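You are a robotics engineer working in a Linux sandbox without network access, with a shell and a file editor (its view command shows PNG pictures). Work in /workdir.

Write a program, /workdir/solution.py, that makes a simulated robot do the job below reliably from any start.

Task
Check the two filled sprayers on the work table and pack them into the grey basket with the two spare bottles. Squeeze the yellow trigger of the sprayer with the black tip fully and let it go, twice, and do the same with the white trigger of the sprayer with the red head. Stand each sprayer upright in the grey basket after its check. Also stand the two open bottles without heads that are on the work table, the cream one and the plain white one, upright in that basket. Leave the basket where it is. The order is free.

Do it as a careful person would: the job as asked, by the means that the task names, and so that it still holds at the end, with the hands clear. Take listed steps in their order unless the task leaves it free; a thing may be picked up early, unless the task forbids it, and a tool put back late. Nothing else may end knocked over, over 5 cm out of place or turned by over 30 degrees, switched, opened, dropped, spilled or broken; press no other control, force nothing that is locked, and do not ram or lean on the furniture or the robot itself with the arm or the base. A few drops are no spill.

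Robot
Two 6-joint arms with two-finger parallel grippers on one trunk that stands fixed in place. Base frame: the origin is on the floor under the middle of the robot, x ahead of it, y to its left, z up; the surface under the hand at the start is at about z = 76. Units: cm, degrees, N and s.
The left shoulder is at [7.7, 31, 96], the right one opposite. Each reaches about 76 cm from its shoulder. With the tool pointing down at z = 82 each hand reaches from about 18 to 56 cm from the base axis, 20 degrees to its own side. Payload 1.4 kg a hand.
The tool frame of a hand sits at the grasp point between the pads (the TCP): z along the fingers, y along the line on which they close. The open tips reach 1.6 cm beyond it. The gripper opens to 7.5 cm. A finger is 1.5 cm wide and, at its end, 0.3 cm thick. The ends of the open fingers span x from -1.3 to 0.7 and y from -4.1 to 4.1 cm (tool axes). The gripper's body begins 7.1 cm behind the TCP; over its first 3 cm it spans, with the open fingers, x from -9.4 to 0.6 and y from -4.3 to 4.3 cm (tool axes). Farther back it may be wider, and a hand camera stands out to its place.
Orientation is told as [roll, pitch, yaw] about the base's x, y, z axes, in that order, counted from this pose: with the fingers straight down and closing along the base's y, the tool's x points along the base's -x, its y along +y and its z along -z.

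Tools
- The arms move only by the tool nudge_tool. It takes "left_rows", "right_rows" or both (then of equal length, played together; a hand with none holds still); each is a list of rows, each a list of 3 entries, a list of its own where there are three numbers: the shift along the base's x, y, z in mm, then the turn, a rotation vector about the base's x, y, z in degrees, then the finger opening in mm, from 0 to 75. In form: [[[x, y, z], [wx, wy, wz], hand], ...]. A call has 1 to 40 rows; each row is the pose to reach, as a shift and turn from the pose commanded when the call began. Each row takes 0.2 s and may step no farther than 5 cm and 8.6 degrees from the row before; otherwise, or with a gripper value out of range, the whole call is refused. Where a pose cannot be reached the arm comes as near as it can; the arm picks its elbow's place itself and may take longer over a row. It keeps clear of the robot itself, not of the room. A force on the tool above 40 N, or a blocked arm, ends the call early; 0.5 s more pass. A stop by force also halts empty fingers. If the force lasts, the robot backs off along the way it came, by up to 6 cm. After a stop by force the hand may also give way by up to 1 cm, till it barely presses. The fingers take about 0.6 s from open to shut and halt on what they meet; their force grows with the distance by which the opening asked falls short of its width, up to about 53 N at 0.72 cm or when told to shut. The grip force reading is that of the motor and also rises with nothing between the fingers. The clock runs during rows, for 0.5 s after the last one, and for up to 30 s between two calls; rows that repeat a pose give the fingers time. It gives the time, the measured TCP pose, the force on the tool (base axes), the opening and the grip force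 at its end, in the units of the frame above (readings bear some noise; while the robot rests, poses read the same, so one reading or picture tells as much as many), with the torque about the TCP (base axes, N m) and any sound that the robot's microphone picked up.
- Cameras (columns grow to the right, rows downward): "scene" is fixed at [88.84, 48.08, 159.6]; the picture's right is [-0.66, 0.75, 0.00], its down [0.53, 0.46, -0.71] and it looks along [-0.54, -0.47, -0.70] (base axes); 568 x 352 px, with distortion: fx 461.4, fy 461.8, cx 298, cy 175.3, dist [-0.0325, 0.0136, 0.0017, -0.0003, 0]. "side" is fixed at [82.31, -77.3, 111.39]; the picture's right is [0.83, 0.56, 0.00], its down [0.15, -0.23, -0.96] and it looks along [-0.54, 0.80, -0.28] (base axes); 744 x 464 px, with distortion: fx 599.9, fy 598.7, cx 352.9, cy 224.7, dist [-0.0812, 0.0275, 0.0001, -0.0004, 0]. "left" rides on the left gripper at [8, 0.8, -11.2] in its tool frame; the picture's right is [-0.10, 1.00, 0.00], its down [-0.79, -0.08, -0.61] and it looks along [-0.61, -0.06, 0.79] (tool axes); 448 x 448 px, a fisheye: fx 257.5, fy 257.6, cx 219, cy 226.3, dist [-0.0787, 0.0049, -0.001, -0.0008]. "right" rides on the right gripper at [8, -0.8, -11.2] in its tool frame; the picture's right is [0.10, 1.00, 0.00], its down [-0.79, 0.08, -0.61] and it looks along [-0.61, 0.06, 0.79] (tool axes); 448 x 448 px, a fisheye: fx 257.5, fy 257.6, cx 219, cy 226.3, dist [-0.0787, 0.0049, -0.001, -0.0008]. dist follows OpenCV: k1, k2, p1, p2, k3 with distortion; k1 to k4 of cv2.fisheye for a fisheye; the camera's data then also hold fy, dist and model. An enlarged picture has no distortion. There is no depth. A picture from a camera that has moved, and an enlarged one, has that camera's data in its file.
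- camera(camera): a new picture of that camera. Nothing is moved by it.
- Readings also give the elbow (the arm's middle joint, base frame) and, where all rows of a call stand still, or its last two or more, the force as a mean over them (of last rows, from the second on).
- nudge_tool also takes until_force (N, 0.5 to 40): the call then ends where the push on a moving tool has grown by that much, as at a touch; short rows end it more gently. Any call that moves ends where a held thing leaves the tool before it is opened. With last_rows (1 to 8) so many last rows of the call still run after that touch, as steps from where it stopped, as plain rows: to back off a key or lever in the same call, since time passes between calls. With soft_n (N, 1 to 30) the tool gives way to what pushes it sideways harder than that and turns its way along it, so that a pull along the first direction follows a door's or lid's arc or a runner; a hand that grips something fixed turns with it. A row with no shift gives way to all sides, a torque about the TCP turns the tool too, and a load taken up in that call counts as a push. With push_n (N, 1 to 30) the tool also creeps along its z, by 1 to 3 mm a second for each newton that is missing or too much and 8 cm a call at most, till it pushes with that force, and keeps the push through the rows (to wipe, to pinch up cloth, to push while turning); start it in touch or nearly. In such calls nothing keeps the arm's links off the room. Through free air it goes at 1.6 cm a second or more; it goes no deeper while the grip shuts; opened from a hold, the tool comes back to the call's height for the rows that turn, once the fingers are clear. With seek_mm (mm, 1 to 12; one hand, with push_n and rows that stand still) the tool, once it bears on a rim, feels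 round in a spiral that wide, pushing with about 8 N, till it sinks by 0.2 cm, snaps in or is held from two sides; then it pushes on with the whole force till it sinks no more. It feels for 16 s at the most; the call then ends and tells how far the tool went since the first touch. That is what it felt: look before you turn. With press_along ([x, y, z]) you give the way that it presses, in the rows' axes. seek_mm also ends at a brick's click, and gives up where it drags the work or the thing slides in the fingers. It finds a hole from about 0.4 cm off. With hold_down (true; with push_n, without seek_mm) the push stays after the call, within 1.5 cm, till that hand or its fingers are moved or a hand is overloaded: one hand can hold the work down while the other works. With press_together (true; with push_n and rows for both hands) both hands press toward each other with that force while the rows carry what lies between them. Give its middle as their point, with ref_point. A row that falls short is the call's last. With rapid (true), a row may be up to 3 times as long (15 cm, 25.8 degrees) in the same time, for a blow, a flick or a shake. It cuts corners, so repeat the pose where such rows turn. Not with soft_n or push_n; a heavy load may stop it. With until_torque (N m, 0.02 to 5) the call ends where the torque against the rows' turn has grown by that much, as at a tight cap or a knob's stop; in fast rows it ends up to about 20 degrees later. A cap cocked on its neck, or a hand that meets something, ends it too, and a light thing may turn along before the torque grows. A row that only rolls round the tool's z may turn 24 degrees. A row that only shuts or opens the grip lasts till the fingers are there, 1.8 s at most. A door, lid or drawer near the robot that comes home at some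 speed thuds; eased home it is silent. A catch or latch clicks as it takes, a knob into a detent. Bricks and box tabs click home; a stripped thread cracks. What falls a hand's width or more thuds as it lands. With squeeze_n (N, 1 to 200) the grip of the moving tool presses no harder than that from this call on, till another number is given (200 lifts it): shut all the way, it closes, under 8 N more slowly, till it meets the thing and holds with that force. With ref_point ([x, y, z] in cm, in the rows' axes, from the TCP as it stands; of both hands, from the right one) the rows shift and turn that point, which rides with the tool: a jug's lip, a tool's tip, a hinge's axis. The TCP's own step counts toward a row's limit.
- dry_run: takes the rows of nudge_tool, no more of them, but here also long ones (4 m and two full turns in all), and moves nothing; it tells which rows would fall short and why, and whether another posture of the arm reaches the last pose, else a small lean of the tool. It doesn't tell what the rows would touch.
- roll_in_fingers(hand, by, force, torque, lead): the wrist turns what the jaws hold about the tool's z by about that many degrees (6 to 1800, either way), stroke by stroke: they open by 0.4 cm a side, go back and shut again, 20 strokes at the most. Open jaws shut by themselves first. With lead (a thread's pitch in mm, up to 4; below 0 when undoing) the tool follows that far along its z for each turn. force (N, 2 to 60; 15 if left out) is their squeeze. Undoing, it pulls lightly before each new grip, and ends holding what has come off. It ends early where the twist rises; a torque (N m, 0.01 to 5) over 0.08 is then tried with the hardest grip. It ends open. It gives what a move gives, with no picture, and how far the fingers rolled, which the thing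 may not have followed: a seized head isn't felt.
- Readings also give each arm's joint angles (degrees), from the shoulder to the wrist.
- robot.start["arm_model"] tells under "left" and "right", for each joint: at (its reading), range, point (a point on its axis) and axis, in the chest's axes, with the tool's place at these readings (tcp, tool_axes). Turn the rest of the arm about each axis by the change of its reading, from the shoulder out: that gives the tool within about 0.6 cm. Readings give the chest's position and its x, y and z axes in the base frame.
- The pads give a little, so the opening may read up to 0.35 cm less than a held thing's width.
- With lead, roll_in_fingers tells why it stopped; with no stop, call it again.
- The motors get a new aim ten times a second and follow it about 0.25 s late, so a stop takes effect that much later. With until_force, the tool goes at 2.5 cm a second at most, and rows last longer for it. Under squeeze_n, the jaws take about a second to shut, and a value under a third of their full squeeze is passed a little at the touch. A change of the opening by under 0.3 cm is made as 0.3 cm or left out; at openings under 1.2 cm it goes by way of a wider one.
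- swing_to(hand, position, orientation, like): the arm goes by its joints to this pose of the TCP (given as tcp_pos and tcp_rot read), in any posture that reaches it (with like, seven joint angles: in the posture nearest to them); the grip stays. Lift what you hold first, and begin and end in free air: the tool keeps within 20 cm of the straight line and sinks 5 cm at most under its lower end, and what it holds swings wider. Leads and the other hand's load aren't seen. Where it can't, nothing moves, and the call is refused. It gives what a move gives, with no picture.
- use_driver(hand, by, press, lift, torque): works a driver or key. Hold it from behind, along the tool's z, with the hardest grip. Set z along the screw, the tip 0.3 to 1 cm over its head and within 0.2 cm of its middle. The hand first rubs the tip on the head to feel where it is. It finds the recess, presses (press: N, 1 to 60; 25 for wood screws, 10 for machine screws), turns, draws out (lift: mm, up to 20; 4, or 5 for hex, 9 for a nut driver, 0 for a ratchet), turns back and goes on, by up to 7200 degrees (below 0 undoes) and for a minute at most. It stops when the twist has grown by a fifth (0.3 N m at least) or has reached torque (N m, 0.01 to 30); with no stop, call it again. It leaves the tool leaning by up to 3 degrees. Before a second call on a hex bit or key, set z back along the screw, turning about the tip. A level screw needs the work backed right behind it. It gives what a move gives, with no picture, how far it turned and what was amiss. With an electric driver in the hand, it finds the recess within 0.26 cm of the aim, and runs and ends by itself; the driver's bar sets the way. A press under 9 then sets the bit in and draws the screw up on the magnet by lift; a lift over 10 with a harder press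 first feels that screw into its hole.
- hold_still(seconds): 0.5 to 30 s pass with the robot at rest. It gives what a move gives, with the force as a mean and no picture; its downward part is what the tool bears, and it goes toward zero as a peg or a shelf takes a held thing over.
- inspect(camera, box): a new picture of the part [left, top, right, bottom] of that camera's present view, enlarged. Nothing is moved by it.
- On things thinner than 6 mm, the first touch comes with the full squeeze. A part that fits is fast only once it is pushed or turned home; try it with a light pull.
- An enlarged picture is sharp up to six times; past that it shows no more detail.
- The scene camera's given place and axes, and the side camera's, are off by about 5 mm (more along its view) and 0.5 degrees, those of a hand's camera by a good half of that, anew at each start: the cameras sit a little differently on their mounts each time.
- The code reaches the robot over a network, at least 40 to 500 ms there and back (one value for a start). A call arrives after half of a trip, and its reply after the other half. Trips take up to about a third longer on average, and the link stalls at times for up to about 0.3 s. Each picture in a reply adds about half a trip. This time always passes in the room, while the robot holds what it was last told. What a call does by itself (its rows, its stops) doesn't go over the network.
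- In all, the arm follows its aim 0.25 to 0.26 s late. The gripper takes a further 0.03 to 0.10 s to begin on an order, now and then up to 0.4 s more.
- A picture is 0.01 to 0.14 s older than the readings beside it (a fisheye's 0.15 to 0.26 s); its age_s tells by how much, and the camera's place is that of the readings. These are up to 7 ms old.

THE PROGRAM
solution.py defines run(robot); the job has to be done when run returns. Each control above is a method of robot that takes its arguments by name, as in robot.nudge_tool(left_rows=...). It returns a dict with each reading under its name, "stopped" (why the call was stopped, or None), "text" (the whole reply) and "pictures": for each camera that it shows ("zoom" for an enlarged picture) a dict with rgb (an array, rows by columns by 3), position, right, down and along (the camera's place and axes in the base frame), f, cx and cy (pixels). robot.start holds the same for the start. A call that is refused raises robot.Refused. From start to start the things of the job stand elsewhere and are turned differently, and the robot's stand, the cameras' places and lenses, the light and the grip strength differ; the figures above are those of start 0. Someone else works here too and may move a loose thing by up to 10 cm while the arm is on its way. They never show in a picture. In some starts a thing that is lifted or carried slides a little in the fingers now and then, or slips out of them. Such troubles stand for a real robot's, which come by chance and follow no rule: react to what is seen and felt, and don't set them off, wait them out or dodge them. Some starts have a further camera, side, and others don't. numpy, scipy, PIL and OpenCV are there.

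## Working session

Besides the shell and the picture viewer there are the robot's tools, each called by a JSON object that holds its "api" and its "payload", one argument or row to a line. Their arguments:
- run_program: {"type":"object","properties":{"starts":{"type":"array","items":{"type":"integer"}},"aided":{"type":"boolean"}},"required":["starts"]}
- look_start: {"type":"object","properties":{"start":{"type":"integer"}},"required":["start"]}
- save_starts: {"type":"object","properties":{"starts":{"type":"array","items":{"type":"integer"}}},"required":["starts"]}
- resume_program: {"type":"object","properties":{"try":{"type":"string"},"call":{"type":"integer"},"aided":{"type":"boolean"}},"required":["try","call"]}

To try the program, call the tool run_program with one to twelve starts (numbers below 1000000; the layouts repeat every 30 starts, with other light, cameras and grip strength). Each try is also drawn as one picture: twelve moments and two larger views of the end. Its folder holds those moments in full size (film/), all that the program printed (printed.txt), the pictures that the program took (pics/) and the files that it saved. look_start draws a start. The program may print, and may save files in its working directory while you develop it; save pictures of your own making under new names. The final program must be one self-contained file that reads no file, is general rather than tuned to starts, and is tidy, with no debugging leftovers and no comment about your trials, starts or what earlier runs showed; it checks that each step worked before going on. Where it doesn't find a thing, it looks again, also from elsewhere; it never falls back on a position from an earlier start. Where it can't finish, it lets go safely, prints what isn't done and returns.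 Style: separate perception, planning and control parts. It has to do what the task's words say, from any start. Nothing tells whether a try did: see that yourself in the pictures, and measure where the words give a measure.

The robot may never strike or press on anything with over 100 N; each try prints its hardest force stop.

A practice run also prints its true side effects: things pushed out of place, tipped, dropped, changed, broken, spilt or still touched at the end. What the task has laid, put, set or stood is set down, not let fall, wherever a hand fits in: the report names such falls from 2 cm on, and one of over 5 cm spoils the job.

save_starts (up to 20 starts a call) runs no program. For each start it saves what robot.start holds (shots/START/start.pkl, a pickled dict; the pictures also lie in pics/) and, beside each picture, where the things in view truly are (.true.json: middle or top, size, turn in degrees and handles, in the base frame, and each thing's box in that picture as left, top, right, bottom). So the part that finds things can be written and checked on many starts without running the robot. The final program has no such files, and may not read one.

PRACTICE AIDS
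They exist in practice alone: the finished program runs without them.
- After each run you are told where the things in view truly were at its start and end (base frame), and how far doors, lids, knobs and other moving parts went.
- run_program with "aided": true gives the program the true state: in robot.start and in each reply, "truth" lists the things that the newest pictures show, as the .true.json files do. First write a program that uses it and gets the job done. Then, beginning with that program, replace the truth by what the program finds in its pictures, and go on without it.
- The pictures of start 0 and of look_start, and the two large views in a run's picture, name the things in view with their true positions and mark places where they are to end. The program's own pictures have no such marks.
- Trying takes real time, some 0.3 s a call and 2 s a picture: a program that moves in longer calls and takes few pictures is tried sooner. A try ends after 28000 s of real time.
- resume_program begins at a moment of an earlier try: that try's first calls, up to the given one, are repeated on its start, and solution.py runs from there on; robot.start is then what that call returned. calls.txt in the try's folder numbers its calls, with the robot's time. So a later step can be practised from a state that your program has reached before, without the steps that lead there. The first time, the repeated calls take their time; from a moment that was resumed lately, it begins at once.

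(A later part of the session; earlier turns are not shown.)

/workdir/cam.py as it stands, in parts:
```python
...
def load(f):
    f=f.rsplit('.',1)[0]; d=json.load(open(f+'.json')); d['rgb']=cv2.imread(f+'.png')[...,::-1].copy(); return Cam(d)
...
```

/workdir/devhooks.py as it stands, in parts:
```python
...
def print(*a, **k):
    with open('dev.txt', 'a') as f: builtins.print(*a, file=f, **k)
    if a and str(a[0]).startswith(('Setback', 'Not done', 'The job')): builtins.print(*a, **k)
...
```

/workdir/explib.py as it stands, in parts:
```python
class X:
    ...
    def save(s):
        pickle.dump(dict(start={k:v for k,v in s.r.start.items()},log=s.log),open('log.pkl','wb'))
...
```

{"api": "run_program", "payload": {
  "starts": [70082,70175,70268,70361,70454,70547,70640,70733,70826,70919],
  "aided": false
}}

```text
start 70082: the program ran to its end; ended at 434 s after 299 calls; force stops 0; side effects: none; picture: runs/038_start70082/film.png
truly, at the start (base frame, cm): black-tipped spray head trigger middle [32.0, 35.4, 92.4], turned to -0.0 degrees (shut 0.0, open 20.0); spray bottle middle [32.0, 32.0, 83.7], turned -90.0 degrees; grey basket top [35.4, 1.8, 76.3], turned 83.0 degrees; red spray head trigger middle [32.0, -25.5, 92.4], turned to -0.0 degrees (shut 0.0, open 20.0); spray bottle middle [32.0, -22.0, 83.7], turned 90.0 degrees; spray bottle middle [49.1, -23.4, 83.7], turned -5.0 degrees; spray bottle middle [52.9, 40.5, 83.7], turned 109.0 degrees; black-tipped spray head middle [32.0, 32.4, 86.8], turned -90.0 degrees; red spray head middle [32.0, -22.4, 86.8], turned 90.0 degrees; black-tipped spray head nozzle middle [32.0, 36.9, 96.3], turned to 90.0 degrees (shut 0.0, open 90.0); red spray head nozzle middle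 [32.0, -26.9, 96.3], turned to 90.0 degrees (shut 0.0, open 90.0); basket middle [35.4, 1.8, 81.3], turned 83.0 degrees
truly, at the end (base frame, cm): black-tipped spray head trigger middle [34.2, 9.1, 92.7], turned to -0.0 degrees (shut 0.0, open 20.0); spray bottle middle [31.4, 11.1, 84.0], turned 144.0 degrees; grey basket top [35.4, 1.8, 76.3], turned 83.0 degrees; red spray head trigger middle [28.4, -2.8, 92.7], turned to -0.0 degrees (shut 0.0, open 20.0); spray bottle middle [30.6, -0.2, 84.0], turned 50.0 degrees; spray bottle middle [39.5, -7.6, 84.0], turned 20.0 degrees; spray bottle middle [40.9, 3.8, 84.0], turned 90.0 degrees; black-tipped spray head middle [31.7, 10.9, 87.1], turned 144.0 degrees; black-tipped spray head nozzle middle [35.3, 8.3, 96.6], turned to 90.0 degrees (shut 0.0, open 90.0); red spray head nozzle middle [27.5, -3.9, 96.6], turned to 90.0 degrees (shut 0.0, open 90.0); red spray head middle [30.4, -0.5, 87.1], turned 50.0 degrees; basket middle [35.4, 1.8, 81.3], turned 83.0 degrees
truly, parts that move: black-tipped spray head trigger turns from 0 (shut) to 20 (open) degrees: -0 at the start, -0 to 20 on the way, -0 at the end; red spray head trigger turns from 0 (shut) to 20 (open) degrees: -0 at the start, -0 to 20 on the way, -0 at the end; black-tipped spray head nozzle turns from 0 (shut) to 90 (open) degrees: 90 at the start, 90 to 90 on the way, 90 at the end; red spray head nozzle turns from 0 (shut) to 90 (open) degrees: 90 at the start, 90 to 90 on the way, 90 at the end; seedling turns from -85 (shut) to 85 (open) degrees: 0 at the start, 0 to 0 on the way, 0 at the end; seedling turns from -85 (shut) to 85 (open) degrees: 0 at the start, 0 to 0 on the way, 0 at the end; seedling turns from -85 (shut) to 85 (open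) degrees: 0 at the start, 0 to 0 on the way, 0 at the end
The job is done.

start 70175: the program ran to its end; ended at 468 s after 303 calls; force stops 0; side effects: none; picture: runs/038_start70175/film.png
truly, at the start (base frame, cm): black-tipped spray head trigger middle [32.0, 25.4, 92.4], turned to -0.0 degrees (shut 0.0, open 20.0); spray bottle middle [32.0, 22.0, 83.7], turned -90.0 degrees; grey basket top [44.2, -4.3, 76.3], turned -80.0 degrees; red spray head trigger middle [32.0, -35.5, 92.4], turned to -0.0 degrees (shut 0.0, open 20.0); spray bottle middle [32.0, -32.0, 83.7], turned 90.0 degrees; spray bottle middle [45.2, -29.9, 83.7], turned 89.0 degrees; spray bottle middle [50.4, 33.7, 83.7], turned -91.0 degrees; black-tipped spray head nozzle middle [32.0, 26.9, 96.3], turned to 90.0 degrees (shut 0.0, open 90.0); red spray head middle [32.0, -32.4, 86.8], turned 90.0 degrees; black-tipped spray head middle [32.0, 22.4, 86.8], turned -90.0 degrees; red spray head nozzle middle [32.0, -36.9, 96.3], turned to 90.0 degrees (shut 0.0, open 90.0); basket middle [44.2, -4.3, 81.3], turned -80.0 degrees; sponge middle [55.0, 55.0, 77.6]
truly, at the end (base frame, cm): black-tipped spray head trigger middle [42.0, 0.6, 92.7], turned to -0.0 degrees (shut 0.0, open 20.0); spray bottle middle [39.4, -1.6, 84.0], turned -141.0 degrees; grey basket top [44.2, -4.3, 76.3], turned -80.0 degrees; red spray head trigger middle [52.7, -4.8, 92.7], turned to -0.0 degrees (shut 0.0, open 20.0); spray bottle middle [49.6, -6.4, 84.0], turned -152.0 degrees; spray bottle middle [41.4, -13.8, 84.0], turned 113.0 degrees; spray bottle middle [47.8, 5.3, 84.0], turned -125.0 degrees; black-tipped spray head nozzle middle [43.1, 1.4, 96.6], turned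 to 90.0 degrees (shut 0.0, open 90.0); black-tipped spray head middle [39.7, -1.4, 87.1], turned -141.0 degrees; red spray head middle [50.0, -6.2, 87.1], turned -152.0 degrees; red spray head nozzle middle [53.9, -4.1, 96.6], turned to 90.0 degrees (shut 0.0, open 90.0); basket middle [44.2, -4.3, 81.3], turned -80.0 degrees
truly, parts that move: black-tipped spray head trigger turns from 0 (shut) to 20 (open) degrees: -0 at the start, -0 to 20 on the way, -0 at the end; red spray head trigger turns from 0 (shut) to 20 (open) degrees: -0 at the start, -0 to 20 on the way, -0 at the end; black-tipped spray head nozzle turns from 0 (shut) to 90 (open) degrees: 90 at the start, 90 to 90 on the way, 90 at the end; red spray head nozzle turns from 0 (shut) to 90 (open) degrees: 90 at the start, 90 to 90 on the way, 90 at the end; seedling turns from -85 (shut) to 85 (open) degrees: 0 at the start, 0 to 0 on the way, 0 at the end; seedling turns from -85 (shut) to 85 (open) degrees: 0 at the start, 0 to 0 on the way, 0 at the end; seedling turns from -85 (shut) to 85 (open) degrees: 0 at the start, 0 to 0 on the way, 0 at the end; seedling turns from -85 (shut) to 85 (open) degrees: 0 at the start, 0 to 0 on the way, 0 at the end
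The job is done.

start 70268: the program ran to its end; ended at 500 s after 245 calls; force stops 0; side effects: none; picture: runs/038_start70268/film.png
truly, at the start (base frame, cm): black-tipped spray head trigger middle [37.0, 30.4, 92.4], turned to -0.0 degrees (shut 0.0, open 20.0); spray bottle middle [37.0, 27.0, 83.7], turned -90.0 degrees; grey basket top [43.1, -5.9, 76.3], turned 3.0 degrees; red spray head trigger middle [37.0, -30.5, 92.4], turned to -0.0 degrees (shut 0.0, open 20.0); spray bottle middle [37.0, -27.0, 83.7], turned 90.0 degrees; spray bottle middle [58.4, -26.3, 83.7], turned 94.0 degrees; spray bottle middle [54.9, 30.9, 83.7], turned 108.0 degrees; red spray head middle [37.0, -27.4, 86.8], turned 90.0 degrees; red spray head nozzle middle [37.0, -31.9, 96.3], turned to 90.0 degrees (shut 0.0, open 90.0); black-tipped spray head middle [37.0, 27.4, 86.8], turned -90.0 degrees; black-tipped spray head nozzle middle [37.0, 31.9, 96.3], turned to 90.0 degrees (shut 0.0, open 90.0); basket middle [43.1, -5.9, 81.3], turned 3.0 degrees
truly, at the end (base frame, cm): black-tipped spray head trigger middle [55.2, 1.1, 92.7], turned to -0.0 degrees (shut 0.0, open 20.0); spray bottle middle [52.3, -0.7, 84.0], turned -147.0 degrees; grey basket top [43.1, -5.9, 76.3], turned 3.0 degrees; red spray head trigger middle [36.6, -14.6, 92.7], turned to -0.0 degrees (shut 0.0, open 20.0); spray bottle middle [34.7, -11.8, 84.0], turned 124.0 degrees; spray bottle middle [46.7, -10.5, 84.0], turned 117.0 degrees; spray bottle middle [40.2, -1.6, 84.0], turned 65.0 degrees; red spray head nozzle middle [37.4, -15.8, 96.6], turned to 90.0 degrees (shut 0.0, open 90.0); red spray head middle [34.9, -12.1, 87.1], turned 124.0 degrees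; basket middle [43.1, -5.9, 81.3], turned 3.0 degrees; black-tipped spray head middle [52.6, -0.5, 87.1], turned -147.0 degrees; black-tipped spray head nozzle middle [56.4, 1.9, 96.6], turned to 90.0 degrees (shut 0.0, open 90.0)
truly, parts that move: black-tipped spray head trigger turns from 0 (shut) to 20 (open) degrees: -0 at the start, -0 to 20 on the way, -0 at the end; red spray head trigger turns from 0 (shut) to 20 (open) degrees: -0 at the start, -0 to 20 on the way, -0 at the end; red spray head nozzle turns from 0 (shut) to 90 (open) degrees: 90 at the start, 90 to 90 on the way, 90 at the end; black-tipped spray head nozzle turns from 0 (shut) to 90 (open) degrees: 90 at the start, 90 to 90 on the way, 90 at the end; seedling turns from -85 (shut) to 85 (open) degrees: 0 at the start, 0 to 0 on the way, 0 at the end; seedling turns from -85 (shut) to 85 (open) degrees: 0 at the start, 0 to 0 on the way, 0 at the end; seedling turns from -85 (shut) to 85 (open) degrees: 0 at the start, 0 to 0 on the way, 0 at the end
The job is done.

start 70361: the program ran to its end; ended at 407 s after 238 calls; force stops 0; side effects: none; picture: runs/038_start70361/film.png
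truly, at the start (base frame, cm): black-tipped spray head trigger middle [37.0, 30.4, 92.4], turned to -0.0 degrees (shut 0.0, open 20.0); spray bottle middle [37.0, 27.0, 83.7], turned -90.0 degrees; grey basket top [51.5, -0.9, 76.3], turned -99.0 degrees; red spray head trigger middle [37.0, -30.5, 92.4], turned to -0.0 degrees (shut 0.0, open 20.0); spray bottle middle [37.0, -27.0, 83.7], turned 90.0 degrees; spray bottle middle [50.6, -29.4, 83.7], turned -2.0 degrees; spray bottle middle [63.6, 30.0, 83.7], turned 88.0 degrees; red spray head middle [37.0, -27.4, 86.8], turned 90.0 degrees; black-tipped spray head middle [37.0, 27.4, 86.8], turned -90.0 degrees; red spray head nozzle middle [37.0, -31.9, 96.3], turned to 90.0 degrees (shut 0.0, open 90.0); black-tipped spray head nozzle middle [37.0, 31.9, 96.3], turned to 90.0 degrees (shut 0.0, open 90.0); basket middle [51.5, -0.9, 81.3], turned -99.0 degrees
truly, at the end (base frame, cm): black-tipped spray head trigger middle [50.2, 5.4, 92.7], turned to -0.0 degrees (shut 0.0, open 20.0); spray bottle middle [47.5, 3.3, 84.0], turned -143.0 degrees; grey basket top [51.5, -0.9, 76.3], turned -99.0 degrees; red spray head trigger middle [48.3, -11.9, 92.7], turned to -0.0 degrees (shut 0.0, open 20.0); spray bottle middle [45.8, -9.5, 84.0], turned 135.0 degrees; spray bottle middle [56.3, -4.2, 84.0], turned -6.0 degrees; spray bottle middle [58.0, 7.1, 84.0], turned 64.0 degrees; red spray head nozzle middle [49.3, -12.9, 96.6], turned to 90.0 degrees (shut 0.0, open 90.0); red spray head middle [46.1, -9.8, 87.1], turned 135.0 degrees; black-tipped spray head nozzle middle [51.3, 6.2, 96.6], turned to 90.0 degrees (shut 0.0, open 90.0); black-tipped spray head middle [47.8, 3.5, 87.1], turned -143.0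 degrees
truly, parts that move: black-tipped spray head trigger turns from 0 (shut) to 20 (open) degrees: -0 at the start, -0 to 20 on the way, -0 at the end; red spray head trigger turns from 0 (shut) to 20 (open) degrees: -0 at the start, -0 to 20 on the way, -0 at the end; red spray head nozzle turns from 0 (shut) to 90 (open) degrees: 90 at the start, 90 to 90 on the way, 90 at the end; black-tipped spray head nozzle turns from 0 (shut) to 90 (open) degrees: 90 at the start, 90 to 90 on the way, 90 at the end
The job is done.

start 70454: the program ran to its end; ended at 391 s after 255 calls; force stops 0; side effects: none; picture: runs/038_start70454/film.png
truly, at the start (base frame, cm): black-tipped spray head trigger middle [37.0, 30.6, 92.4], turned to -0.0 degrees (shut 0.0, open 20.0); spray bottle middle [37.0, 27.1, 83.7], turned -90.0 degrees; grey basket top [58.0, -3.0, 76.3], turned 11.0 degrees; red spray head trigger middle [37.0, -30.5, 92.4], turned to -0.0 degrees (shut 0.0, open 20.0); spray bottle middle [37.0, -27.0, 83.7], turned 90.0 degrees; spray bottle middle [52.8, -36.6, 83.7], turned -87.0 degrees; spray bottle middle [63.0, 30.2, 83.7], turned -180.0 degrees; red spray head middle [37.0, -27.4, 86.8], turned 90.0 degrees; black-tipped spray head nozzle middle [37.0, 32.0, 96.3], turned to 90.0 degrees (shut 0.0, open 90.0); red spray head nozzle middle [37.0, -31.9, 96.3], turned to 90.0 degrees (shut 0.0, open 90.0); black-tipped spray head middle [37.0, 27.5, 86.8], turned -90.0 degrees; basket middle [58.0, -3.0, 81.3], turned 11.0 degrees; sponge middle [60.0, 60.0, 77.6]
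truly, at the end (base frame, cm): black-tipped spray head trigger middle [59.7, -6.6, 92.7], turned to -0.0 degrees (shut 0.0, open 20.0); spray bottle middle [56.5, -8.0, 84.0], turned -157.0 degrees; red spray head trigger middle [51.6, -2.3, 92.7], turned to -0.0 degrees (shut 0.0, open 20.0); spray bottle middle [48.7, -0.3, 84.0], turned 145.0 degrees; spray bottle middle [67.7, -5.8, 84.0], turned -88.0 degrees; spray bottle middle [60.5, 2.5, 84.0], turned 137.0 degrees; red spray head nozzle middle [52.7, -3.1, 96.6], turned to 90.0 degrees (shut 0.0, open 90.0); red spray head middle [49.0, -0.5, 87.1], turned 145.0 degrees; black-tipped spray head middle [56.9, -7.8, 87.1], turned -157.0 degrees; black-tipped spray head nozzle middle [61.0, -6.0, 96.6], turned to 90.0 degrees (shut 0.0, open 90.0)
truly, parts that move: black-tipped spray head trigger turns from 0 (shut) to 20 (open) degrees: -0 at the start, -0 to 20 on the way, -0 at the end; red spray head trigger turns from 0 (shut) to 20 (open) degrees: -0 at the start, -0 to 20 on the way, -0 at the end; black-tipped spray head nozzle turns from 0 (shut) to 90 (open) degrees: 90 at the start, 90 to 90 on the way, 90 at the end; red spray head nozzle turns from 0 (shut) to 90 (open) degrees: 90 at the start, 90 to 90 on the way, 90 at the end
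The job is done.

start 70547: the program ran to its end; ended at 973 s after 701 calls; force stops 0; side effects: none; picture: runs/038_start70547/film.png
truly, at the start (base frame, cm): black-tipped spray head trigger middle [37.0, 30.4, 92.4], turned to -0.0 degrees (shut 0.0, open 20.0); spray bottle middle [37.0, 27.0, 83.7], turned -90.0 degrees; grey basket top [42.0, 1.7, 76.3], turned -177.0 degrees; red spray head trigger middle [37.0, -30.5, 92.4], turned to -0.0 degrees (shut 0.0, open 20.0); spray bottle middle [37.0, -27.0, 83.7], turned 90.0 degrees; spray bottle middle [49.0, -23.2, 83.7], turned -175.0 degrees; spray bottle middle [59.8, 25.1, 83.7], turned -160.0 degrees; red spray head middle [37.0, -27.4, 86.8], turned 90.0 degrees; red spray head nozzle middle [37.0, -31.9, 96.3], turned to 90.0 degrees (shut 0.0, open 90.0); black-tipped spray head middle [37.0, 27.4, 86.8], turned -90.0 degrees; black-tipped spray head nozzle middle [37.0, 31.9, 96.3], turned to 90.0 degrees (shut 0.0, open 90.0); basket middle [42.0, 1.7, 81.3], turned -177.0 degrees
truly, at the end (base frame, cm): black-tipped spray head trigger middle [36.6, 29.5, 92.4], turned to -0.0 degrees (shut 0.0, open 20.0); spray bottle middle [36.5, 26.0, 83.7], turned -93.0 degrees; grey basket top [42.0, 1.7, 76.3], turned -177.0 degrees; red spray head trigger middle [44.7, -31.4, 92.4], turned to -0.0 degrees (shut 0.0, open 20.0); spray bottle middle [41.8, -29.4, 83.7], turned 146.0 degrees; spray bottle middle [51.5, -2.3, 84.0], turned -122.0 degrees; spray bottle middle [36.4, -0.2, 84.0], turned 158.0 degrees; black-tipped spray head nozzle middle [36.7, 30.9, 96.3], turned to 90.0 degrees (shut 0.0, open 90.0); black-tipped spray head middle [36.5, 26.4, 86.8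], turned -93.0 degrees; red spray head middle [42.1, -29.7, 86.8], turned 146.0 degrees; red spray head nozzle middle [45.9, -32.2, 96.3], turned to 90.0 degrees (shut 0.0, open 90.0); basket middle [42.0, 1.7, 81.3], turned -177.0 degrees
truly, parts that move: black-tipped spray head trigger turns from 0 (shut) to 20 (open) degrees: -0 at the start, -0 to 20 on the way, -0 at the end; red spray head trigger turns from 0 (shut) to 20 (open) degrees: -0 at the start, -0 to 20 on the way, -0 at the end; red spray head nozzle turns from 0 (shut) to 90 (open) degrees: 90 at the start, 90 to 90 on the way, 90 at the end; black-tipped spray head nozzle turns from 0 (shut) to 90 (open) degrees: 90 at the start, 90 to 90 on the way, 90 at the end
Setback: the sprayer with the black tip cannot be brought into the basket.
Setback: the sprayer with the red head cannot be brought into the basket.
Setback: the sprayer with the red head cannot be brought into the basket.
Setback: the sprayer with the red head has slid in the fingers.
Setback: the sprayer with the red head cannot be brought into the basket.
Setback: the sprayer with the red head cannot be brought into the basket.
Setback: the sprayer with the red head cannot be brought into the basket.
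Setback: the left arm stopped in row 4 (left hand): the held thing left the tool; the commanded pose is now the measured one.
Setback: the sprayer with the black tip cannot be brought into the basket.
Setback: the sprayer with the red head cannot be brought into the basket.
Setback: the sprayer with the red head cannot be brought into the basket.
Setback: the sprayer with the red head cannot be brought into the basket.
Setback: the sprayer with the red head cannot be brought into the basket.
Setback: the sprayer with the red head cannot be brought into the basket.
Not done: the sprayer with the red head does not stand in the basket; the sprayer with the black tip does not stand in the basket.

start 70640: the program ran to its end; ended at 344 s after 227 calls; force stops 0; side effects: none; picture: runs/038_start70640/film.png
truly, at the start (base frame, cm): black-tipped spray head trigger middle [37.0, 30.4, 92.4], turned to -0.0 degrees (shut 0.0, open 20.0); spray bottle middle [37.0, 27.0, 83.7], turned -90.0 degrees; grey basket top [55.2, -2.2, 76.3], turned -4.0 degrees; red spray head trigger middle [37.0, -30.5, 92.4], turned to -0.0 degrees (shut 0.0, open 20.0); spray bottle middle [37.0, -27.0, 83.7], turned 90.0 degrees; spray bottle middle [48.2, -27.1, 83.7], turned 93.0 degrees; spray bottle middle [58.2, 22.7, 83.7], turned 90.0 degrees; black-tipped spray head middle [37.0, 27.4, 86.8], turned -90.0 degrees; black-tipped spray head nozzle middle [37.0, 31.9, 96.3], turned to 90.0 degrees (shut 0.0, open 90.0); red spray head middle [37.0, -27.4, 86.8], turned 90.0 degrees; red spray head nozzle middle [37.0, -31.9, 96.3], turned to 90.0 degrees (shut 0.0, open 90.0); basket middle [55.2, -2.2, 81.3], turned -4.0 degrees
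truly, at the end (base frame, cm): black-tipped spray head trigger middle [67.4, -6.0, 92.7], turned to -0.0 degrees (shut 0.0, open 20.0); spray bottle middle [64.1, -7.2, 84.0], turned -159.0 degrees; grey basket top [55.2, -2.2, 76.3], turned -4.0 degrees; red spray head trigger middle [61.8, 0.2, 92.7], turned to -0.0 degrees (shut 0.0, open 20.0); spray bottle middle [58.7, 1.9, 84.0], turned 152.0 degrees; spray bottle middle [52.6, -6.3, 84.0], turned 117.0 degrees; spray bottle middle [47.1, 2.9, 84.0], turned 64.0 degrees
truly, parts that move: black-tipped spray head trigger turns from 0 (shut) to 20 (open) degrees: -0 at the start, -0 to 20 on the way, -0 at the end; red spray head trigger turns from 0 (shut) to 20 (open) degrees: -0 at the start, -0 to 20 on the way, -0 at the end; black-tipped spray head nozzle turns from 0 (shut) to 90 (open) degrees: 90 at the start, 90 to 90 on the way, 90 at the end; red spray head nozzle turns from 0 (shut) to 90 (open) degrees: 90 at the start, 90 to 90 on the way, 90 at the end
The job is done.

start 70733: the program ran to its end; ended at 450 s after 255 calls; force stops 0; side effects: none; picture: runs/038_start70733/film.png
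truly, at the start (base frame, cm): black-tipped spray head trigger middle [37.0, 30.4, 92.4], turned to -0.0 degrees (shut 0.0, open 20.0); spray bottle middle [37.0, 27.0, 83.7], turned -90.0 degrees; grey basket top [46.7, 3.5, 76.3], turned 173.0 degrees; red spray head trigger middle [37.0, -30.5, 92.4], turned to -0.0 degrees (shut 0.0, open 20.0); spray bottle middle [37.0, -27.0, 83.7], turned 90.0 degrees; spray bottle middle [62.2, -35.2, 83.7], turned 179.0 degrees; spray bottle middle [53.8, 27.3, 83.7], turned -74.0 degrees; red spray head middle [37.0, -27.4, 86.8], turned 90.0 degrees; red spray head nozzle middle [37.0, -31.9, 96.3], turned to 90.0 degrees (shut 0.0, open 90.0); black-tipped spray head middle [37.0, 27.4, 86.8], turned -90.0 degrees; black-tipped spray head nozzle middle [37.0, 31.9, 96.3], turned to 90.0 degrees (shut 0.0, open 90.0); basket middle [46.7, 3.5, 81.3], turned 173.0 degrees
truly, at the end (base frame, cm): black-tipped spray head trigger middle [41.9, 11.1, 92.7], turned to -0.0 degrees (shut 0.0, open 20.0); spray bottle middle [38.6, 9.8, 84.0], turned -159.0 degrees; red spray head trigger middle [46.2, -3.4, 92.7], turned to -0.0 degrees (shut 0.0, open 20.0); spray bottle middle [43.5, -1.2, 84.0], turned 141.0 degrees; spray bottle middle [55.3, -2.1, 84.0], turned -146.0 degrees; spray bottle middle [50.6, 7.6, 84.0], turned -68.0 degrees; black-tipped spray head nozzle middle [43.2, 11.6, 96.6], turned to 90.0 degrees (shut 0.0, open 90.0); black-tipped spray head middle [39.0, 10.0, 87.1], turned -159.0 degrees; red spray head nozzle middle [47.3, -4.3, 96.6], turned to 90.0 degrees (shut 0.0, open 90.0); red spray head middle [43.8, -1.4, 87.1], turned 141.0 degrees
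truly, parts that move: black-tipped spray head trigger turns from 0 (shut) to 20 (open) degrees: -0 at the start, -0 to 20 on the way, -0 at the end; red spray head trigger turns from 0 (shut) to 20 (open) degrees: -0 at the start, -0 to 20 on the way, -0 at the end; red spray head nozzle turns from 0 (shut) to 90 (open) degrees: 90 at the start, 90 to 90 on the way, 90 at the end; black-tipped spray head nozzle turns from 0 (shut) to 90 (open) degrees: 90 at the start, 90 to 90 on the way, 90 at the end
The job is done.

start 70826: the program ran to its end; ended at 485 s after 321 calls; force stops 0; side effects: none; picture: runs/038_start70826/film.png
truly, at the start (base frame, cm): black-tipped spray head trigger middle [37.0, 30.5, 92.4], turned to -0.0 degrees (shut 0.0, open 20.0); spray bottle middle [37.0, 27.0, 83.7], turned -90.0 degrees; grey basket top [53.9, 0.9, 76.3], turned 177.0 degrees; red spray head trigger middle [37.0, -30.5, 92.4], turned to -0.0 degrees (shut 0.0, open 20.0); spray bottle middle [37.0, -27.0, 83.7], turned 90.0 degrees; spray bottle middle [60.4, -27.8, 83.7], turned 86.0 degrees; spray bottle middle [59.9, 34.2, 83.7], turned 0.0 degrees; black-tipped spray head middle [37.0, 27.4, 86.8], turned -90.0 degrees; black-tipped spray head nozzle middle [37.0, 31.9, 96.3], turned to 90.0 degrees (shut 0.0, open 90.0); red spray head middle [37.0, -27.4, 86.8], turned 90.0 degrees; red spray head nozzle middle [37.0, -31.9, 96.3], turned to 90.0 degrees (shut 0.0, open 90.0); basket middle [53.9, 0.9, 81.3], turned 177.0 degrees
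truly, at the end (base frame, cm): black-tipped spray head trigger middle [65.8, -2.7, 92.7], turned to -0.0 degrees (shut 0.0, open 20.0); spray bottle middle [62.6, -4.1, 84.0], turned -157.0 degrees; grey basket top [53.9, 0.9, 76.3], turned 177.0 degrees; red spray head trigger middle [54.5, -1.6, 92.7], turned to -0.0 degrees (shut 0.0, open 20.0); spray bottle middle [51.5, -3.4, 84.0], turned -153.0 degrees; spray bottle middle [45.4, 6.5, 84.0], turned 127.0 degrees; spray bottle middle [57.6, 5.4, 84.0], turned -15.0 degrees; red spray head middle [51.9, -3.2, 87.1], turned -150.0 degrees; red spray head nozzle middle [55.7, -0.9, 96.6], turned to 90.0 degrees (shut 0.0, open 90.0)
truly, parts that move: black-tipped spray head trigger turns from 0 (shut) to 20 (open) degrees: -0 at the start, -0 to 20 on the way, -0 at the end; red spray head trigger turns from 0 (shut) to 20 (open) degrees: -0 at the start, -0 to 20 on the way, -0 at the end; black-tipped spray head nozzle turns from 0 (shut) to 90 (open) degrees: 90 at the start, 90 to 90 on the way, 90 at the end; red spray head nozzle turns from 0 (shut) to 90 (open) degrees: 90 at the start, 90 to 90 on the way, 90 at the end; seedling turns from -85 (shut) to 85 (open) degrees: 0 at the start, 0 to 0 on the way, 0 at the end; seedling turns from -85 (shut) to 85 (open) degrees: 0 at the start, 0 to 0 on the way, 0 at the end
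Setback: the left arm stopped in row 4 (left hand): the held thing left the tool; the commanded pose is now the measured one.
The job is done.

start 70919: the program ran to its end; ended at 533 s after 314 calls; force stops 0; side effects: none; picture: runs/038_start70919/film.png
truly, at the start (base frame, cm): black-tipped spray head trigger middle [32.0, 30.4, 92.4], turned to -0.0 degrees (shut 0.0, open 20.0); spray bottle middle [32.0, 27.0, 83.7], turned -90.0 degrees; grey basket top [46.8, 2.0, 76.3], turned -2.0 degrees; red spray head trigger middle [32.0, -30.5, 92.4], turned to -0.0 degrees (shut 0.0, open 20.0); spray bottle middle [32.0, -27.0, 83.7], turned 90.0 degrees; spray bottle middle [58.0, -26.6, 83.7], turned 2.0 degrees; spray bottle middle [55.1, 39.1, 83.7], turned 178.0 degrees; black-tipped spray head middle [32.0, 27.4, 86.8], turned -90.0 degrees; red spray head middle [32.0, -27.4, 86.8], turned 90.0 degrees; black-tipped spray head nozzle middle [32.0, 31.9, 96.3], turned to 90.0 degrees (shut 0.0, open 90.0); red spray head nozzle middle [32.0, -31.9, 96.3], turned to 90.0 degrees (shut 0.0, open 90.0); basket middle [46.8, 2.0, 81.3], turned -2.0 degrees
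truly, at the end (base frame, cm): black-tipped spray head trigger middle [41.9, 8.3, 92.7], turned to -0.0 degrees (shut 0.0, open 20.0); spray bottle middle [44.8, 6.5, 84.0], turned -32.0 degrees; grey basket top [46.8, 2.0, 76.3], turned -2.0 degrees; red spray head trigger middle [40.6, -0.3, 92.7], turned to -0.0 degrees (shut 0.0, open 20.0); spray bottle middle [38.0, -2.5, 84.0], turned -140.0 degrees; spray bottle middle [50.0, -2.7, 84.0], turned 30.0 degrees; spray bottle middle [56.1, 6.7, 84.0], turned 158.0 degrees; black-tipped spray head nozzle middle [40.7, 9.0, 96.6], turned to 90.0 degrees (shut 0.0, open 90.0); black-tipped spray head middle [44.5, 6.7, 87.1], turned -32.0 degrees; red spray head middle [38.3, -2.3, 87.1], turned -140.0 degrees; red spray head nozzle middle [41.7, 0.6, 96.6], turned to 90.0 degrees (shut 0.0, open 90.0)
truly, parts that move: black-tipped spray head trigger turns from 0 (shut) to 20 (open) degrees: -0 at the start, -0 to 20 on the way, -0 at the end; red spray head trigger turns from 0 (shut) to 20 (open) degrees: -0 at the start, -0 to 20 on the way, -0 at the end; black-tipped spray head nozzle turns from 0 (shut) to 90 (open) degrees: 90 at the start, 90 to 90 on the way, 90 at the end; red spray head nozzle turns from 0 (shut) to 90 (open) degrees: 90 at the start, 90 to 90 on the way, 90 at the end; seedling turns from -85 (shut) to 85 (open) degrees: 0 at the start, 0 to 0 on the way, 0 at the end; seedling turns from -85 (shut) to 85 (open) degrees: 0 at the start, 0 to 0 on the way, 0 at the end; seedling turns from -85 (shut) to 85 (open) degrees: 0 at the start, 0 to 0 on the way, 0 at the end; seedling turns from -85 (shut) to 85 (open) degrees: 0 at the start, 0 to 0 on the way, 0 at the end
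The job is done.
```

View /workdir/runs/038_start70547/film.png

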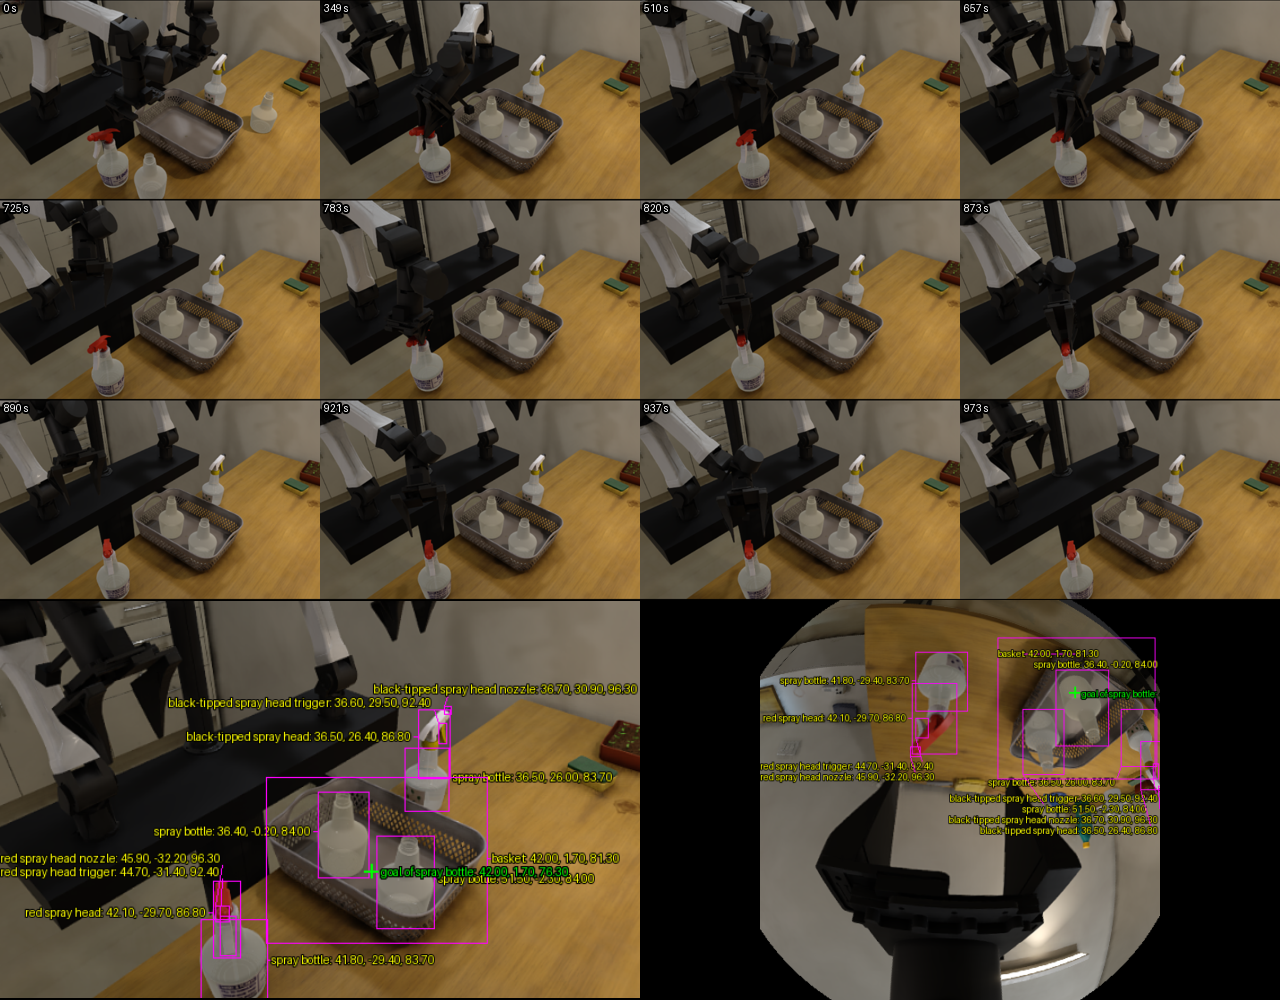

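```bash
cd /workdir; ls runs/038_start70547 | head; ls runs/038_start70547/pics 2>/dev/null | wc -l; sed -n 1,12p runs/038_start70547/calls.txt | cut -c1-200; cat build.sh; cat dev.py
```

```text
calls.txt
film
film.png
pics
printed.txt
solution.py
736
1 2.5 s nudge_tool
2 6.3 s nudge_tool
3 8.7 s nudge_tool
4 12.4 s nudge_tool
5 12.5 s camera
6 12.7 s camera
7 12.9 s camera
8 13.1 s camera
9 21.2 s nudge_tool
10 21.4 s camera
11 21.6 s camera
12 21.8 s camera
#!/bin/bash
# build.sh [dev [extra.py]] : concatenates the parts into solution.py
cd /workdir
P="src/p0_head.py src/p1_shapes.py src/p1b_arm.py src/p2_perception.py src/p2b_scene.py src/p3_planning.py src/p4_control.py"
if [ "$1" = dev ]; then cat $P devhooks.py $2 | grep -v '# FINAL$' > solution.py; else cat $P | grep -v '# DEV$' | sed 's/  # FINAL$//' > solution.py; fi
python3 -m py_compile solution.py && wc -l solution.py
import pickle,sys,time,glob
for f in sorted(glob.glob('/workdir/src/p*.py'),key=lambda f:f.replace('_','0')): exec(compile(open(f).read(),f,'exec'))
np.set_printoptions(precision=2,suppress=True,linewidth=170)
def draw(pic_rgb,camera,scene,k=2):
    im=cv2.resize(pic_rgb[...,::-1],None,fx=k,fy=k,interpolation=cv2.INTER_CUBIC)
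    for t in scene.known():
        o=Outline(t.parts,t.world(),camera,0.5)
        for u in camera.project(o.points):
            cv2.circle(im,tuple(np.round((u+.5)*k-.5).astype(int).tolist()),1,(0,255,0),-1)
    return im
def true_poses(truth):
    B=[t for t in truth if t['name']=='spray bottle' and t['centre'][2]>70]; K=[t for t in truth if t['name']=='basket']
    return B,K
def errors(scene,truth):
    B,K=true_poses(truth); out=[]
    for t in scene.things:
        if not t.found: out.append('MISSING'); continue
        p=t.position(); c=K if t is scene.basket else B
        if not c: out.append('?'); continue
        b=min(c,key=lambda b:np.hypot(*(p[:2]-b['centre'][:2])))
        e=p[:2]-b['centre'][:2]; a=np.degrees(heading_of(t.world()))-b['yaw']
        out.append(f'{e[0]:.1f},{e[1]:.1f}'+(f',{(a+90)%180-90:.0f}°' if t is scene.basket else f',{a%360-180:.0f}°' if t.has_head else ''))
    return ' | '.join(out)
def restore(run,n):
    s=pickle.load(open(f'{run}/start.pkl','rb')); L=pickle.load(open(f'{run}/look{n:03d}.pkl','rb')); st=L['state']
    sc=Scene(s)
    for k,(r,h,w,*m) in st['arms'].items():
        a=sc.arms[k]; a.reading.T,a.hand.T,a.width=r,h,w
        if m: a.sightings,a.offsets,a.covariance,a.remainder=m
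    for k,(T,w,aimed) in st['cams'].items(): c=sc.cameras[k]; c.T,c.wood,c.aimed=T,w,aimed
    for t,(T,par,found,packed,pivot,angle) in zip(sc.things,st['things']):
        t.T,t.found,t.packed,t.pivot=T,found,packed,pivot; t.seen_before=found or T[0,3]>1
        if par: t.parent=sc.arms[par].hand; sc.arms[par].load=t
        if angle: t.show_trigger(angle)
    return sc,L
def sheet(ims,cols,path,size=None):
    if size: ims=[cv2.resize(i,size,interpolation=cv2.INTER_AREA) for i in ims]
    ims=list(ims)+[ims[0]*0]*(-len(ims)%cols)
    cv2.imwrite(path,np.vstack([np.hstack(ims[i:i+cols]) for i in range(0,len(ims),cols)]))
def tilt_of(T):
    return np.degrees(np.arccos(np.clip(T[2, 2], -1, 1)))
```

```bash
cd /workdir; ./build.sh dev
```

```text
2096 solution.py
```

{"api": "run_program", "payload": {
  "starts": [70547],
  "aided": true
}}

```text
start 70547: the program ran to its end; ended at 380 s after 249 calls; force stops 0; side effects: none; picture: runs/039_start70547/film.png
truly, at the start (base frame, cm): black-tipped spray head trigger middle [37.0, 30.4, 92.4], turned to -0.0 degrees (shut 0.0, open 20.0); spray bottle middle [37.0, 27.0, 83.7], turned -90.0 degrees; grey basket top [42.0, 1.7, 76.3], turned -177.0 degrees; red spray head trigger middle [37.0, -30.5, 92.4], turned to -0.0 degrees (shut 0.0, open 20.0); spray bottle middle [37.0, -27.0, 83.7], turned 90.0 degrees; spray bottle middle [49.0, -23.2, 83.7], turned -175.0 degrees; spray bottle middle [59.8, 25.1, 83.7], turned -160.0 degrees; red spray head middle [37.0, -27.4, 86.8], turned 90.0 degrees; red spray head nozzle middle [37.0, -31.9, 96.3], turned to 90.0 degrees (shut 0.0, open 90.0); black-tipped spray head middle [37.0, 27.4, 86.8], turned -90.0 degrees; black-tipped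 spray head nozzle middle [37.0, 31.9, 96.3], turned to 90.0 degrees (shut 0.0, open 90.0); basket middle [42.0, 1.7, 81.3], turned -177.0 degrees
truly, at the end (base frame, cm): black-tipped spray head trigger middle [41.3, 9.6, 92.7], turned to -0.0 degrees (shut 0.0, open 20.0); spray bottle middle [39.0, 7.0, 84.0], turned -132.0 degrees; grey basket top [42.0, 1.7, 76.3], turned -177.0 degrees; red spray head trigger middle [35.8, -6.7, 92.7], turned to -0.0 degrees (shut 0.0, open 20.0); spray bottle middle [33.6, -4.0, 84.0], turned 129.0 degrees; spray bottle middle [45.6, -2.8, 84.0], turned -122.0 degrees; spray bottle middle [51.2, 6.6, 84.0], turned 180.0 degrees; red spray head nozzle middle [36.7, -7.8, 96.6], turned to 90.0 degrees (shut 0.0, open 90.0); black-tipped spray head nozzle middle [42.3, 10.6, 96.6], turned to 90.0 degrees (shut 0.0, open 90.0); black-tipped spray head middle [39.3, 7.3, 87.1], turned -132.0 degrees; red spray head middle [33.8, -4.3, 87.1], turned 129.0 degrees; basket middle [42.0, 1.7, 81.3], turned -177.0 degrees
truly, parts that move: black-tipped spray head trigger turns from 0 (shut) to 20 (open) degrees: -0 at the start, -0 to 20 on the way, -0 at the end; red spray head trigger turns from 0 (shut) to 20 (open) degrees: -0 at the start, -0 to 20 on the way, -0 at the end; red spray head nozzle turns from 0 (shut) to 90 (open) degrees: 90 at the start, 90 to 90 on the way, 90 at the end; black-tipped spray head nozzle turns from 0 (shut) to 90 (open) degrees: 90 at the start, 90 to 90 on the way, 90 at the end
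The job is done.
```

```bash
cd /workdir/runs/038_start70547; ls pics | grep png | head -130 | tr '\n' ' '; echo; cat pics/$(ls pics | grep json | sed -n 12p); echo; awk '{printf "%s:%s:%s ", $1,$2,substr($4,1,1)}' calls.txt | cut -c1-3600; echo; cat /workdir/devhooks.py
```

```text
000_left.png 000_right.png 000_scene.png 000_side.png 007_scene.png 008_right.png 009_left.png 010_side.png 013_right.png 014_scene.png 015_side.png 019_right.png 020_scene.png 021_side.png 024_right.png 028_right.png 032_right.png 034_right.png 035_scene.png 036_side.png 042_right.png 044_right.png 045_scene.png 046_side.png 054_left.png 055_scene.png 056_side.png 060_left.png 061_scene.png 062_side.png 071_left.png 080_left.png 084_left.png 086_left.png 087_scene.png 088_side.png 095_left.png 097_left.png 098_scene.png 099_side.png 110_right.png 111_scene.png 112_side.png 114_right.png 115_scene.png 116_side.png 118_right.png 123_right.png 124_scene.png 125_side.png 129_right.png 130_scene.png 131_side.png 138_right.png 139_scene.png 140_side.png 143_right.png 144_scene.png 145_side.png 149_left.png 150_scene.png 151_side.png 153_left.png 154_scene.png 155_side.png 157_left.png 162_left.png 163_scene.png 164_side.png 168_left.png 169_scene.png 170_side.png 184_left.png 185_scene.png 186_side.png 189_left.png 190_scene.png 191_side.png 196_right.png 197_scene.png 198_side.png 200_right.png 201_scene.png 202_side.png 205_right.png 210_right.png 211_scene.png 212_side.png 218_right.png 219_scene.png 220_side.png 223_right.png 224_scene.png 225_side.png 228_scene.png 229_right.png 230_left.png 231_side.png 234_left.png 235_scene.png 236_side.png 239_left.png 240_scene.png 241_side.png 243_left.png 248_left.png 249_scene.png 250_side.png 255_left.png 256_scene.png 257_side.png 260_left.png 261_scene.png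 262_side.png 265_scene.png 266_right.png 267_left.png 268_side.png 271_left.png 272_scene.png 273_side.png 276_left.png 277_scene.png 278_side.png 280_left.png 282_left.png 289_left.png 290_scene.png 291_side.png 298_left.png 
{"position": [18.56, -29.23, 89.98], "right": [-0.033, 0.999, -0.0311], "down": [-0.2862, 0.0204, 0.9579], "along": [0.9577, 0.0405, 0.2852], "f": 257.5, "cx": 219.0, "cy": 226.3, "fy": 257.6, "dist": [-0.0787, 0.0049, -0.001, -0.0008], "model": "fisheye", "age_s": 0.226}
1:2.5:n 2:6.3:n 3:8.7:n 4:12.4:n 5:12.5:c 6:12.7:c 7:12.9:c 8:13.1:c 9:21.2:n 10:21.4:c 11:21.6:c 12:21.8:c 13:24.7:n 14:26.8:n 15:26.9:c 16:27.1:c 17:27.3:c 18:29.8:n 19:31.0:n 20:31.1:c 21:33.1:n 22:34.3:n 23:34.4:c 24:37.7:n 25:39.1:n 26:39.3:c 27:42.4:n 28:42.5:c 29:42.8:c 30:43.0:c 31:45.2:n 32:46.5:n 33:50.0:n 34:51.4:n 35:51.6:c 36:54.7:n 37:54.9:c 38:55.1:c 39:55.3:c 40:57.5:n 41:59.8:n 42:62.5:n 43:65.7:n 44:68.6:n 45:68.7:c 46:68.9:c 47:69.1:c 48:72.6:n 49:74.2:n 50:74.4:c 51:74.6:c 52:74.8:c 53:77.2:n 54:78.6:n 55:79.9:n 56:81.1:n 57:82.4:n 58:83.6:n 59:84.8:n 60:85.0:c 61:86.9:n 62:88.2:n 63:89.4:n 64:90.7:n 65:91.9:n 66:93.2:n 67:93.3:c 68:96.9:n 69:98.4:n 70:98.5:c 71:101.7:n 72:101.8:c 73:102.0:c 74:102.2:c 75:104.0:n 76:105.2:n 77:106.5:n 78:109.6:n 79:111.0:n 80:111.2:c 81:114.3:n 82:114.4:c 83:114.6:c 84:114.8:c 85:116.7:n 86:118.4:n 87:119.7:n 88:121.9:n 89:129.6:n 90:133.0:n 91:137.2:n 92:137.4:c 93:137.6:c 94:137.8:c 95:141.3:n 96:141.4:c 97:141.7:c 98:141.8:c 99:144.9:n 100:145.1:c 101:148.8:n 102:151.0:n 103:152.5:n 104:152.6:c 105:152.8:c 106:153.0:c 107:158.6:n 108:162.6:n 109:162.7:c 110:162.9:c 111:163.1:c 112:165.1:n 113:169.0:n 114:170.2:n 115:172.3:n 116:173.9:n 117:174.0:c 118:174.2:c 119:174.4:c 120:177.3:n 121:180.3:n 122:180.5:c 123:180.7:c 124:180.9:c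 125:189.4:n 126:194.5:n 127:194.6:c 128:194.8:c 129:195.0:c 130:198.5:n 131:198.7:c 132:198.8:c 133:199.1:c 134:202.4:n 135:202.5:c 136:206.1:n 137:208.3:n 138:210.0:n 139:210.1:c 140:210.3:c 141:210.5:c 142:215.9:n 143:222.8:n 144:222.9:c 145:223.1:c 146:223.3:c 147:225.5:n 148:229.5:n 149:230.8:n 150:232.2:n 151:233.7:n 152:234.9:n 153:236.1:n 154:237.4:n 155:240.1:n 156:242.2:n 157:244.2:n 158:246.3:n 159:246.4:c 160:246.6:c 161:246.8:c 162:254.5:n 163:257.6:n 164:257.7:c 165:257.9:c 166:258.1:c 167:266.1:n 168:270.7:n 169:275.4:n 170:275.5:c 171:275.7:c 172:275.9:c 173:279.6:n 174:279.7:c 175:279.9:c 176:280.1:c 177:283.4:n 178:284.6:n 179:284.8:c 180:286.8:n 181:289.0:n 182:291.0:n 183:292.8:n 184:292.9:c 185:293.1:c 186:293.3:c 187:295.2:n 188:296.5:n 189:297.9:n 190:299.8:n 191:301.4:n 192:301.5:c 193:301.7:c 194:301.9:c 195:304.6:n 196:307.4:n 197:307.5:c 198:307.8:c 199:307.9:c 200:314.4:n 201:320.1:n 202:320.2:c 203:320.4:c 204:320.6:c 205:320.8:c 206:327.0:n 207:331.6:n 208:331.8:c 209:332.0:c 210:332.2:c 211:334.8:n 212:337.1:n 213:337.2:c 214:337.4:c 215:337.6:c 216:340.9:n 217:341.0:c 218:343.0:n 219:345.3:n 220:347.1:n 221:348.9:n 222:349.1:c 223:349.3:c 224:349.5:c 225:351.4:n 226:352.8:n 227:354.9:n 228:356.7:n 229:356.8:c 230:357.0:c 231:357.2:c 232:360.1:n 233:362.9:n 234:363.1:c 235:363.3:c 236:363.5:c 237:370.5:n 238:376.1:n 239:376.3:c 240:376.5:c 241:376.7:c 242:376.9:c 243:383.5:n 244:388.6:n 245:388.7:c 246:388.9:c 247:389.1:c 248:391.6:n 249:393.9:n 250:394.0:c 251:394.2:c 252:394.4:c 253:397.4:n 254:397.6:c 255:399.0:n 256:399.1:c 257:401.2:n 258:403.4:n 259:405.2:n 260:407.1:n 261:408.9:n 262:410.4:n 263:410.5:c 264:410.7:c 265:410.9:c 266:412.7:n 267:414.2:n 268:415.6:n 269:416.9:n 270:419.1:n 271:420.8:n 272:420.9:c 273:421.1:c 274:421.3:c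 275:424.0:n 276:426.8:n 277:426.9:c 278:427.1:c 279:427.4:c 280:430.9:n 281:436.1:n 282:441.4:n 283:441.5:c 284:441.7:c 285:441.9:c 286:442.1:c 287:448.3:n 288:448.4:c 289:448.6:c 290:448.8:c 291:452.2:n 292:452.3:c 293:452.5:c 294:452.7:c 295:455.8:n 296:457.0:n 297:457.2:c 298:459.2:n 299:461.4:n 300:462.9:n 301:463.0:c 302:463.2:c 303:463.4:c 304:466.7:n 305:466.8:c 306:467.0:c 307:467.2:c 308:469.3:n 309:471.3:n 310:473.0:n 311:473.1:c 312:473.3:c 313:473.5:c 314:476.2:n 315:479.2:n 3



import pickle, time
DEV = dict(n=0, log=[], calls=0)
def dev_state(sc):
    return dict(things=[(t.T.copy(), next((n for n, a in sc.arms.items() if t.parent is a.hand), None), t.found, getattr(t, 'packed', 0), t.pivot.copy(), getattr(t, 'angle', 0)) for t in sc.things],
                arms={n: (a.reading.T.copy(), a.hand.T.copy(), a.width, list(a.sightings), a.offsets, a.covariance, a.remainder) for n, a in sc.arms.items()},
                cams={n: (c.T.copy(), c.wood, 0) for n, c in sc.cameras.items()})
def dev_log(driver, shots, focus=None):
    DEV['driver'] = driver
    if not DEV['n']:
        pickle.dump(dict(driver.robot.start), open('start.pkl', 'wb'))
    pickle.dump(dict(state=dev_state(driver.scene), shots=shots, truth=driver.truth, focus=getattr(driver, 'focus', None)), open(f"look{DEV['n'] + 1:03d}.pkl", 'wb'))
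def dev_draw(driver, pictures):
    sc = driver.scene
    DEV['n'] += 1
    ims = []
    for p in pictures:
        k = 1.5 if p.camera.fisheye else 672 / p.rgb.shape[0]
        im = cv2.resize(np.ascontiguousarray(p.rgb[..., ::-1]), None, fx=k, fy=k, interpolation=cv2.INTER_CUBIC)
        for t in sc.known():
            o = Outline(t.parts, t.world(), p.camera, 0.5)
            if len(o.points):
                for u in p.camera.project(o.points):
                    cv2.circle(im, tuple(np.round((u + .5) * k - .5).astype(int).tolist()), 1, (0, 255, 0), -1)
        ims.append(im[:672])
    cv2.imwrite(f"look{DEV['n']:03d}.jpg", np.hstack(ims), [1, 80])
    out = []
    for t in driver.truth or []:
        if t['name'].endswith('trigger') and t['now'] > 0.5: out.append(f"{t['name'][:3]}-trig {t['now']}")
    for th in sc.known():
        c = [t for t in driver.truth or [] if t['name'] == ('basket' if th is sc.basket else 'spray bottle')]
        if not c: continue
        mid = transform(th.world(), (0, 0, 5.3 if th is sc.basket else 7.7))
        b = min(c, key=lambda t: np.linalg.norm(mid - t['centre']))
        e = mid - b['centre']
        if (np.linalg.norm(e) > 0.55 or th.parent or b['tilt'] > 1) and np.linalg.norm(e) < 5: out.append(f"{th.name[-8:]}{np.round(e, 1).tolist()}" + (f" tilt {tilt_of(th.world()):.0f}/{b['tilt']}" if b['tilt'] or th.parent else ''))
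    print(f"  look{DEV['n']:03d} c{DEV['calls']}", ' '.join(out))
import builtins
def print(*a, **k):
    with open('dev.txt', 'a') as f: builtins.print(*a, file=f, **k)
    if a and str(a[0]).startswith(('Setback', 'Not done', 'The job')): builtins.print(*a, **k)
def tilt_of(T):
    return np.degrees(np.arccos(np.clip(T[2, 2], -1, 1)))
class DevRobot:
    def __init__(self, robot, driver): self._r, self._d = robot, driver
    def __getattr__(self, k): return getattr(self._r, k)
    def camera(self, **k):
        reply = self._r.camera(**k); self._d.truth = reply.get("truth"); DEV["calls"] += 1
        return reply
def dev_start(job):
    job.driver.robot = DevRobot(job.driver.robot, job.driver)
```

```bash
cd /workdir; python3 - <<'EOF'
from PIL import Image, ImageDraw
import json
d='runs/038_start70547/pics/'
rows=[(162,163,164),(168,169,170),(184,185,186),(189,190,191)]
W=Image.new('RGB',(448+568+600,4*380))
for r,(a,b,c) in enumerate(rows):
    im=Image.open(d+f'{a:03d}_left.png').crop((0,30,448,410)); W.paste(im,(0,r*380))
    W.paste(Image.open(d+f'{b:03d}_scene.png'),(448,r*380))
    W.paste(Image.open(d+f'{c:03d}_side.png').resize((600,374)),(1016,r*380))
    print(a,json.load(open(d+f'{a:03d}_left.json'))['position'])
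W.save('v.png')
EOF
```

```text
162 [47.55, 26.95, 96.5]
168 [30.44, 5.99, 105.89]
184 [31.18, 4.78, 93.55]
189 [27.2, 8.85, 95.64]
```

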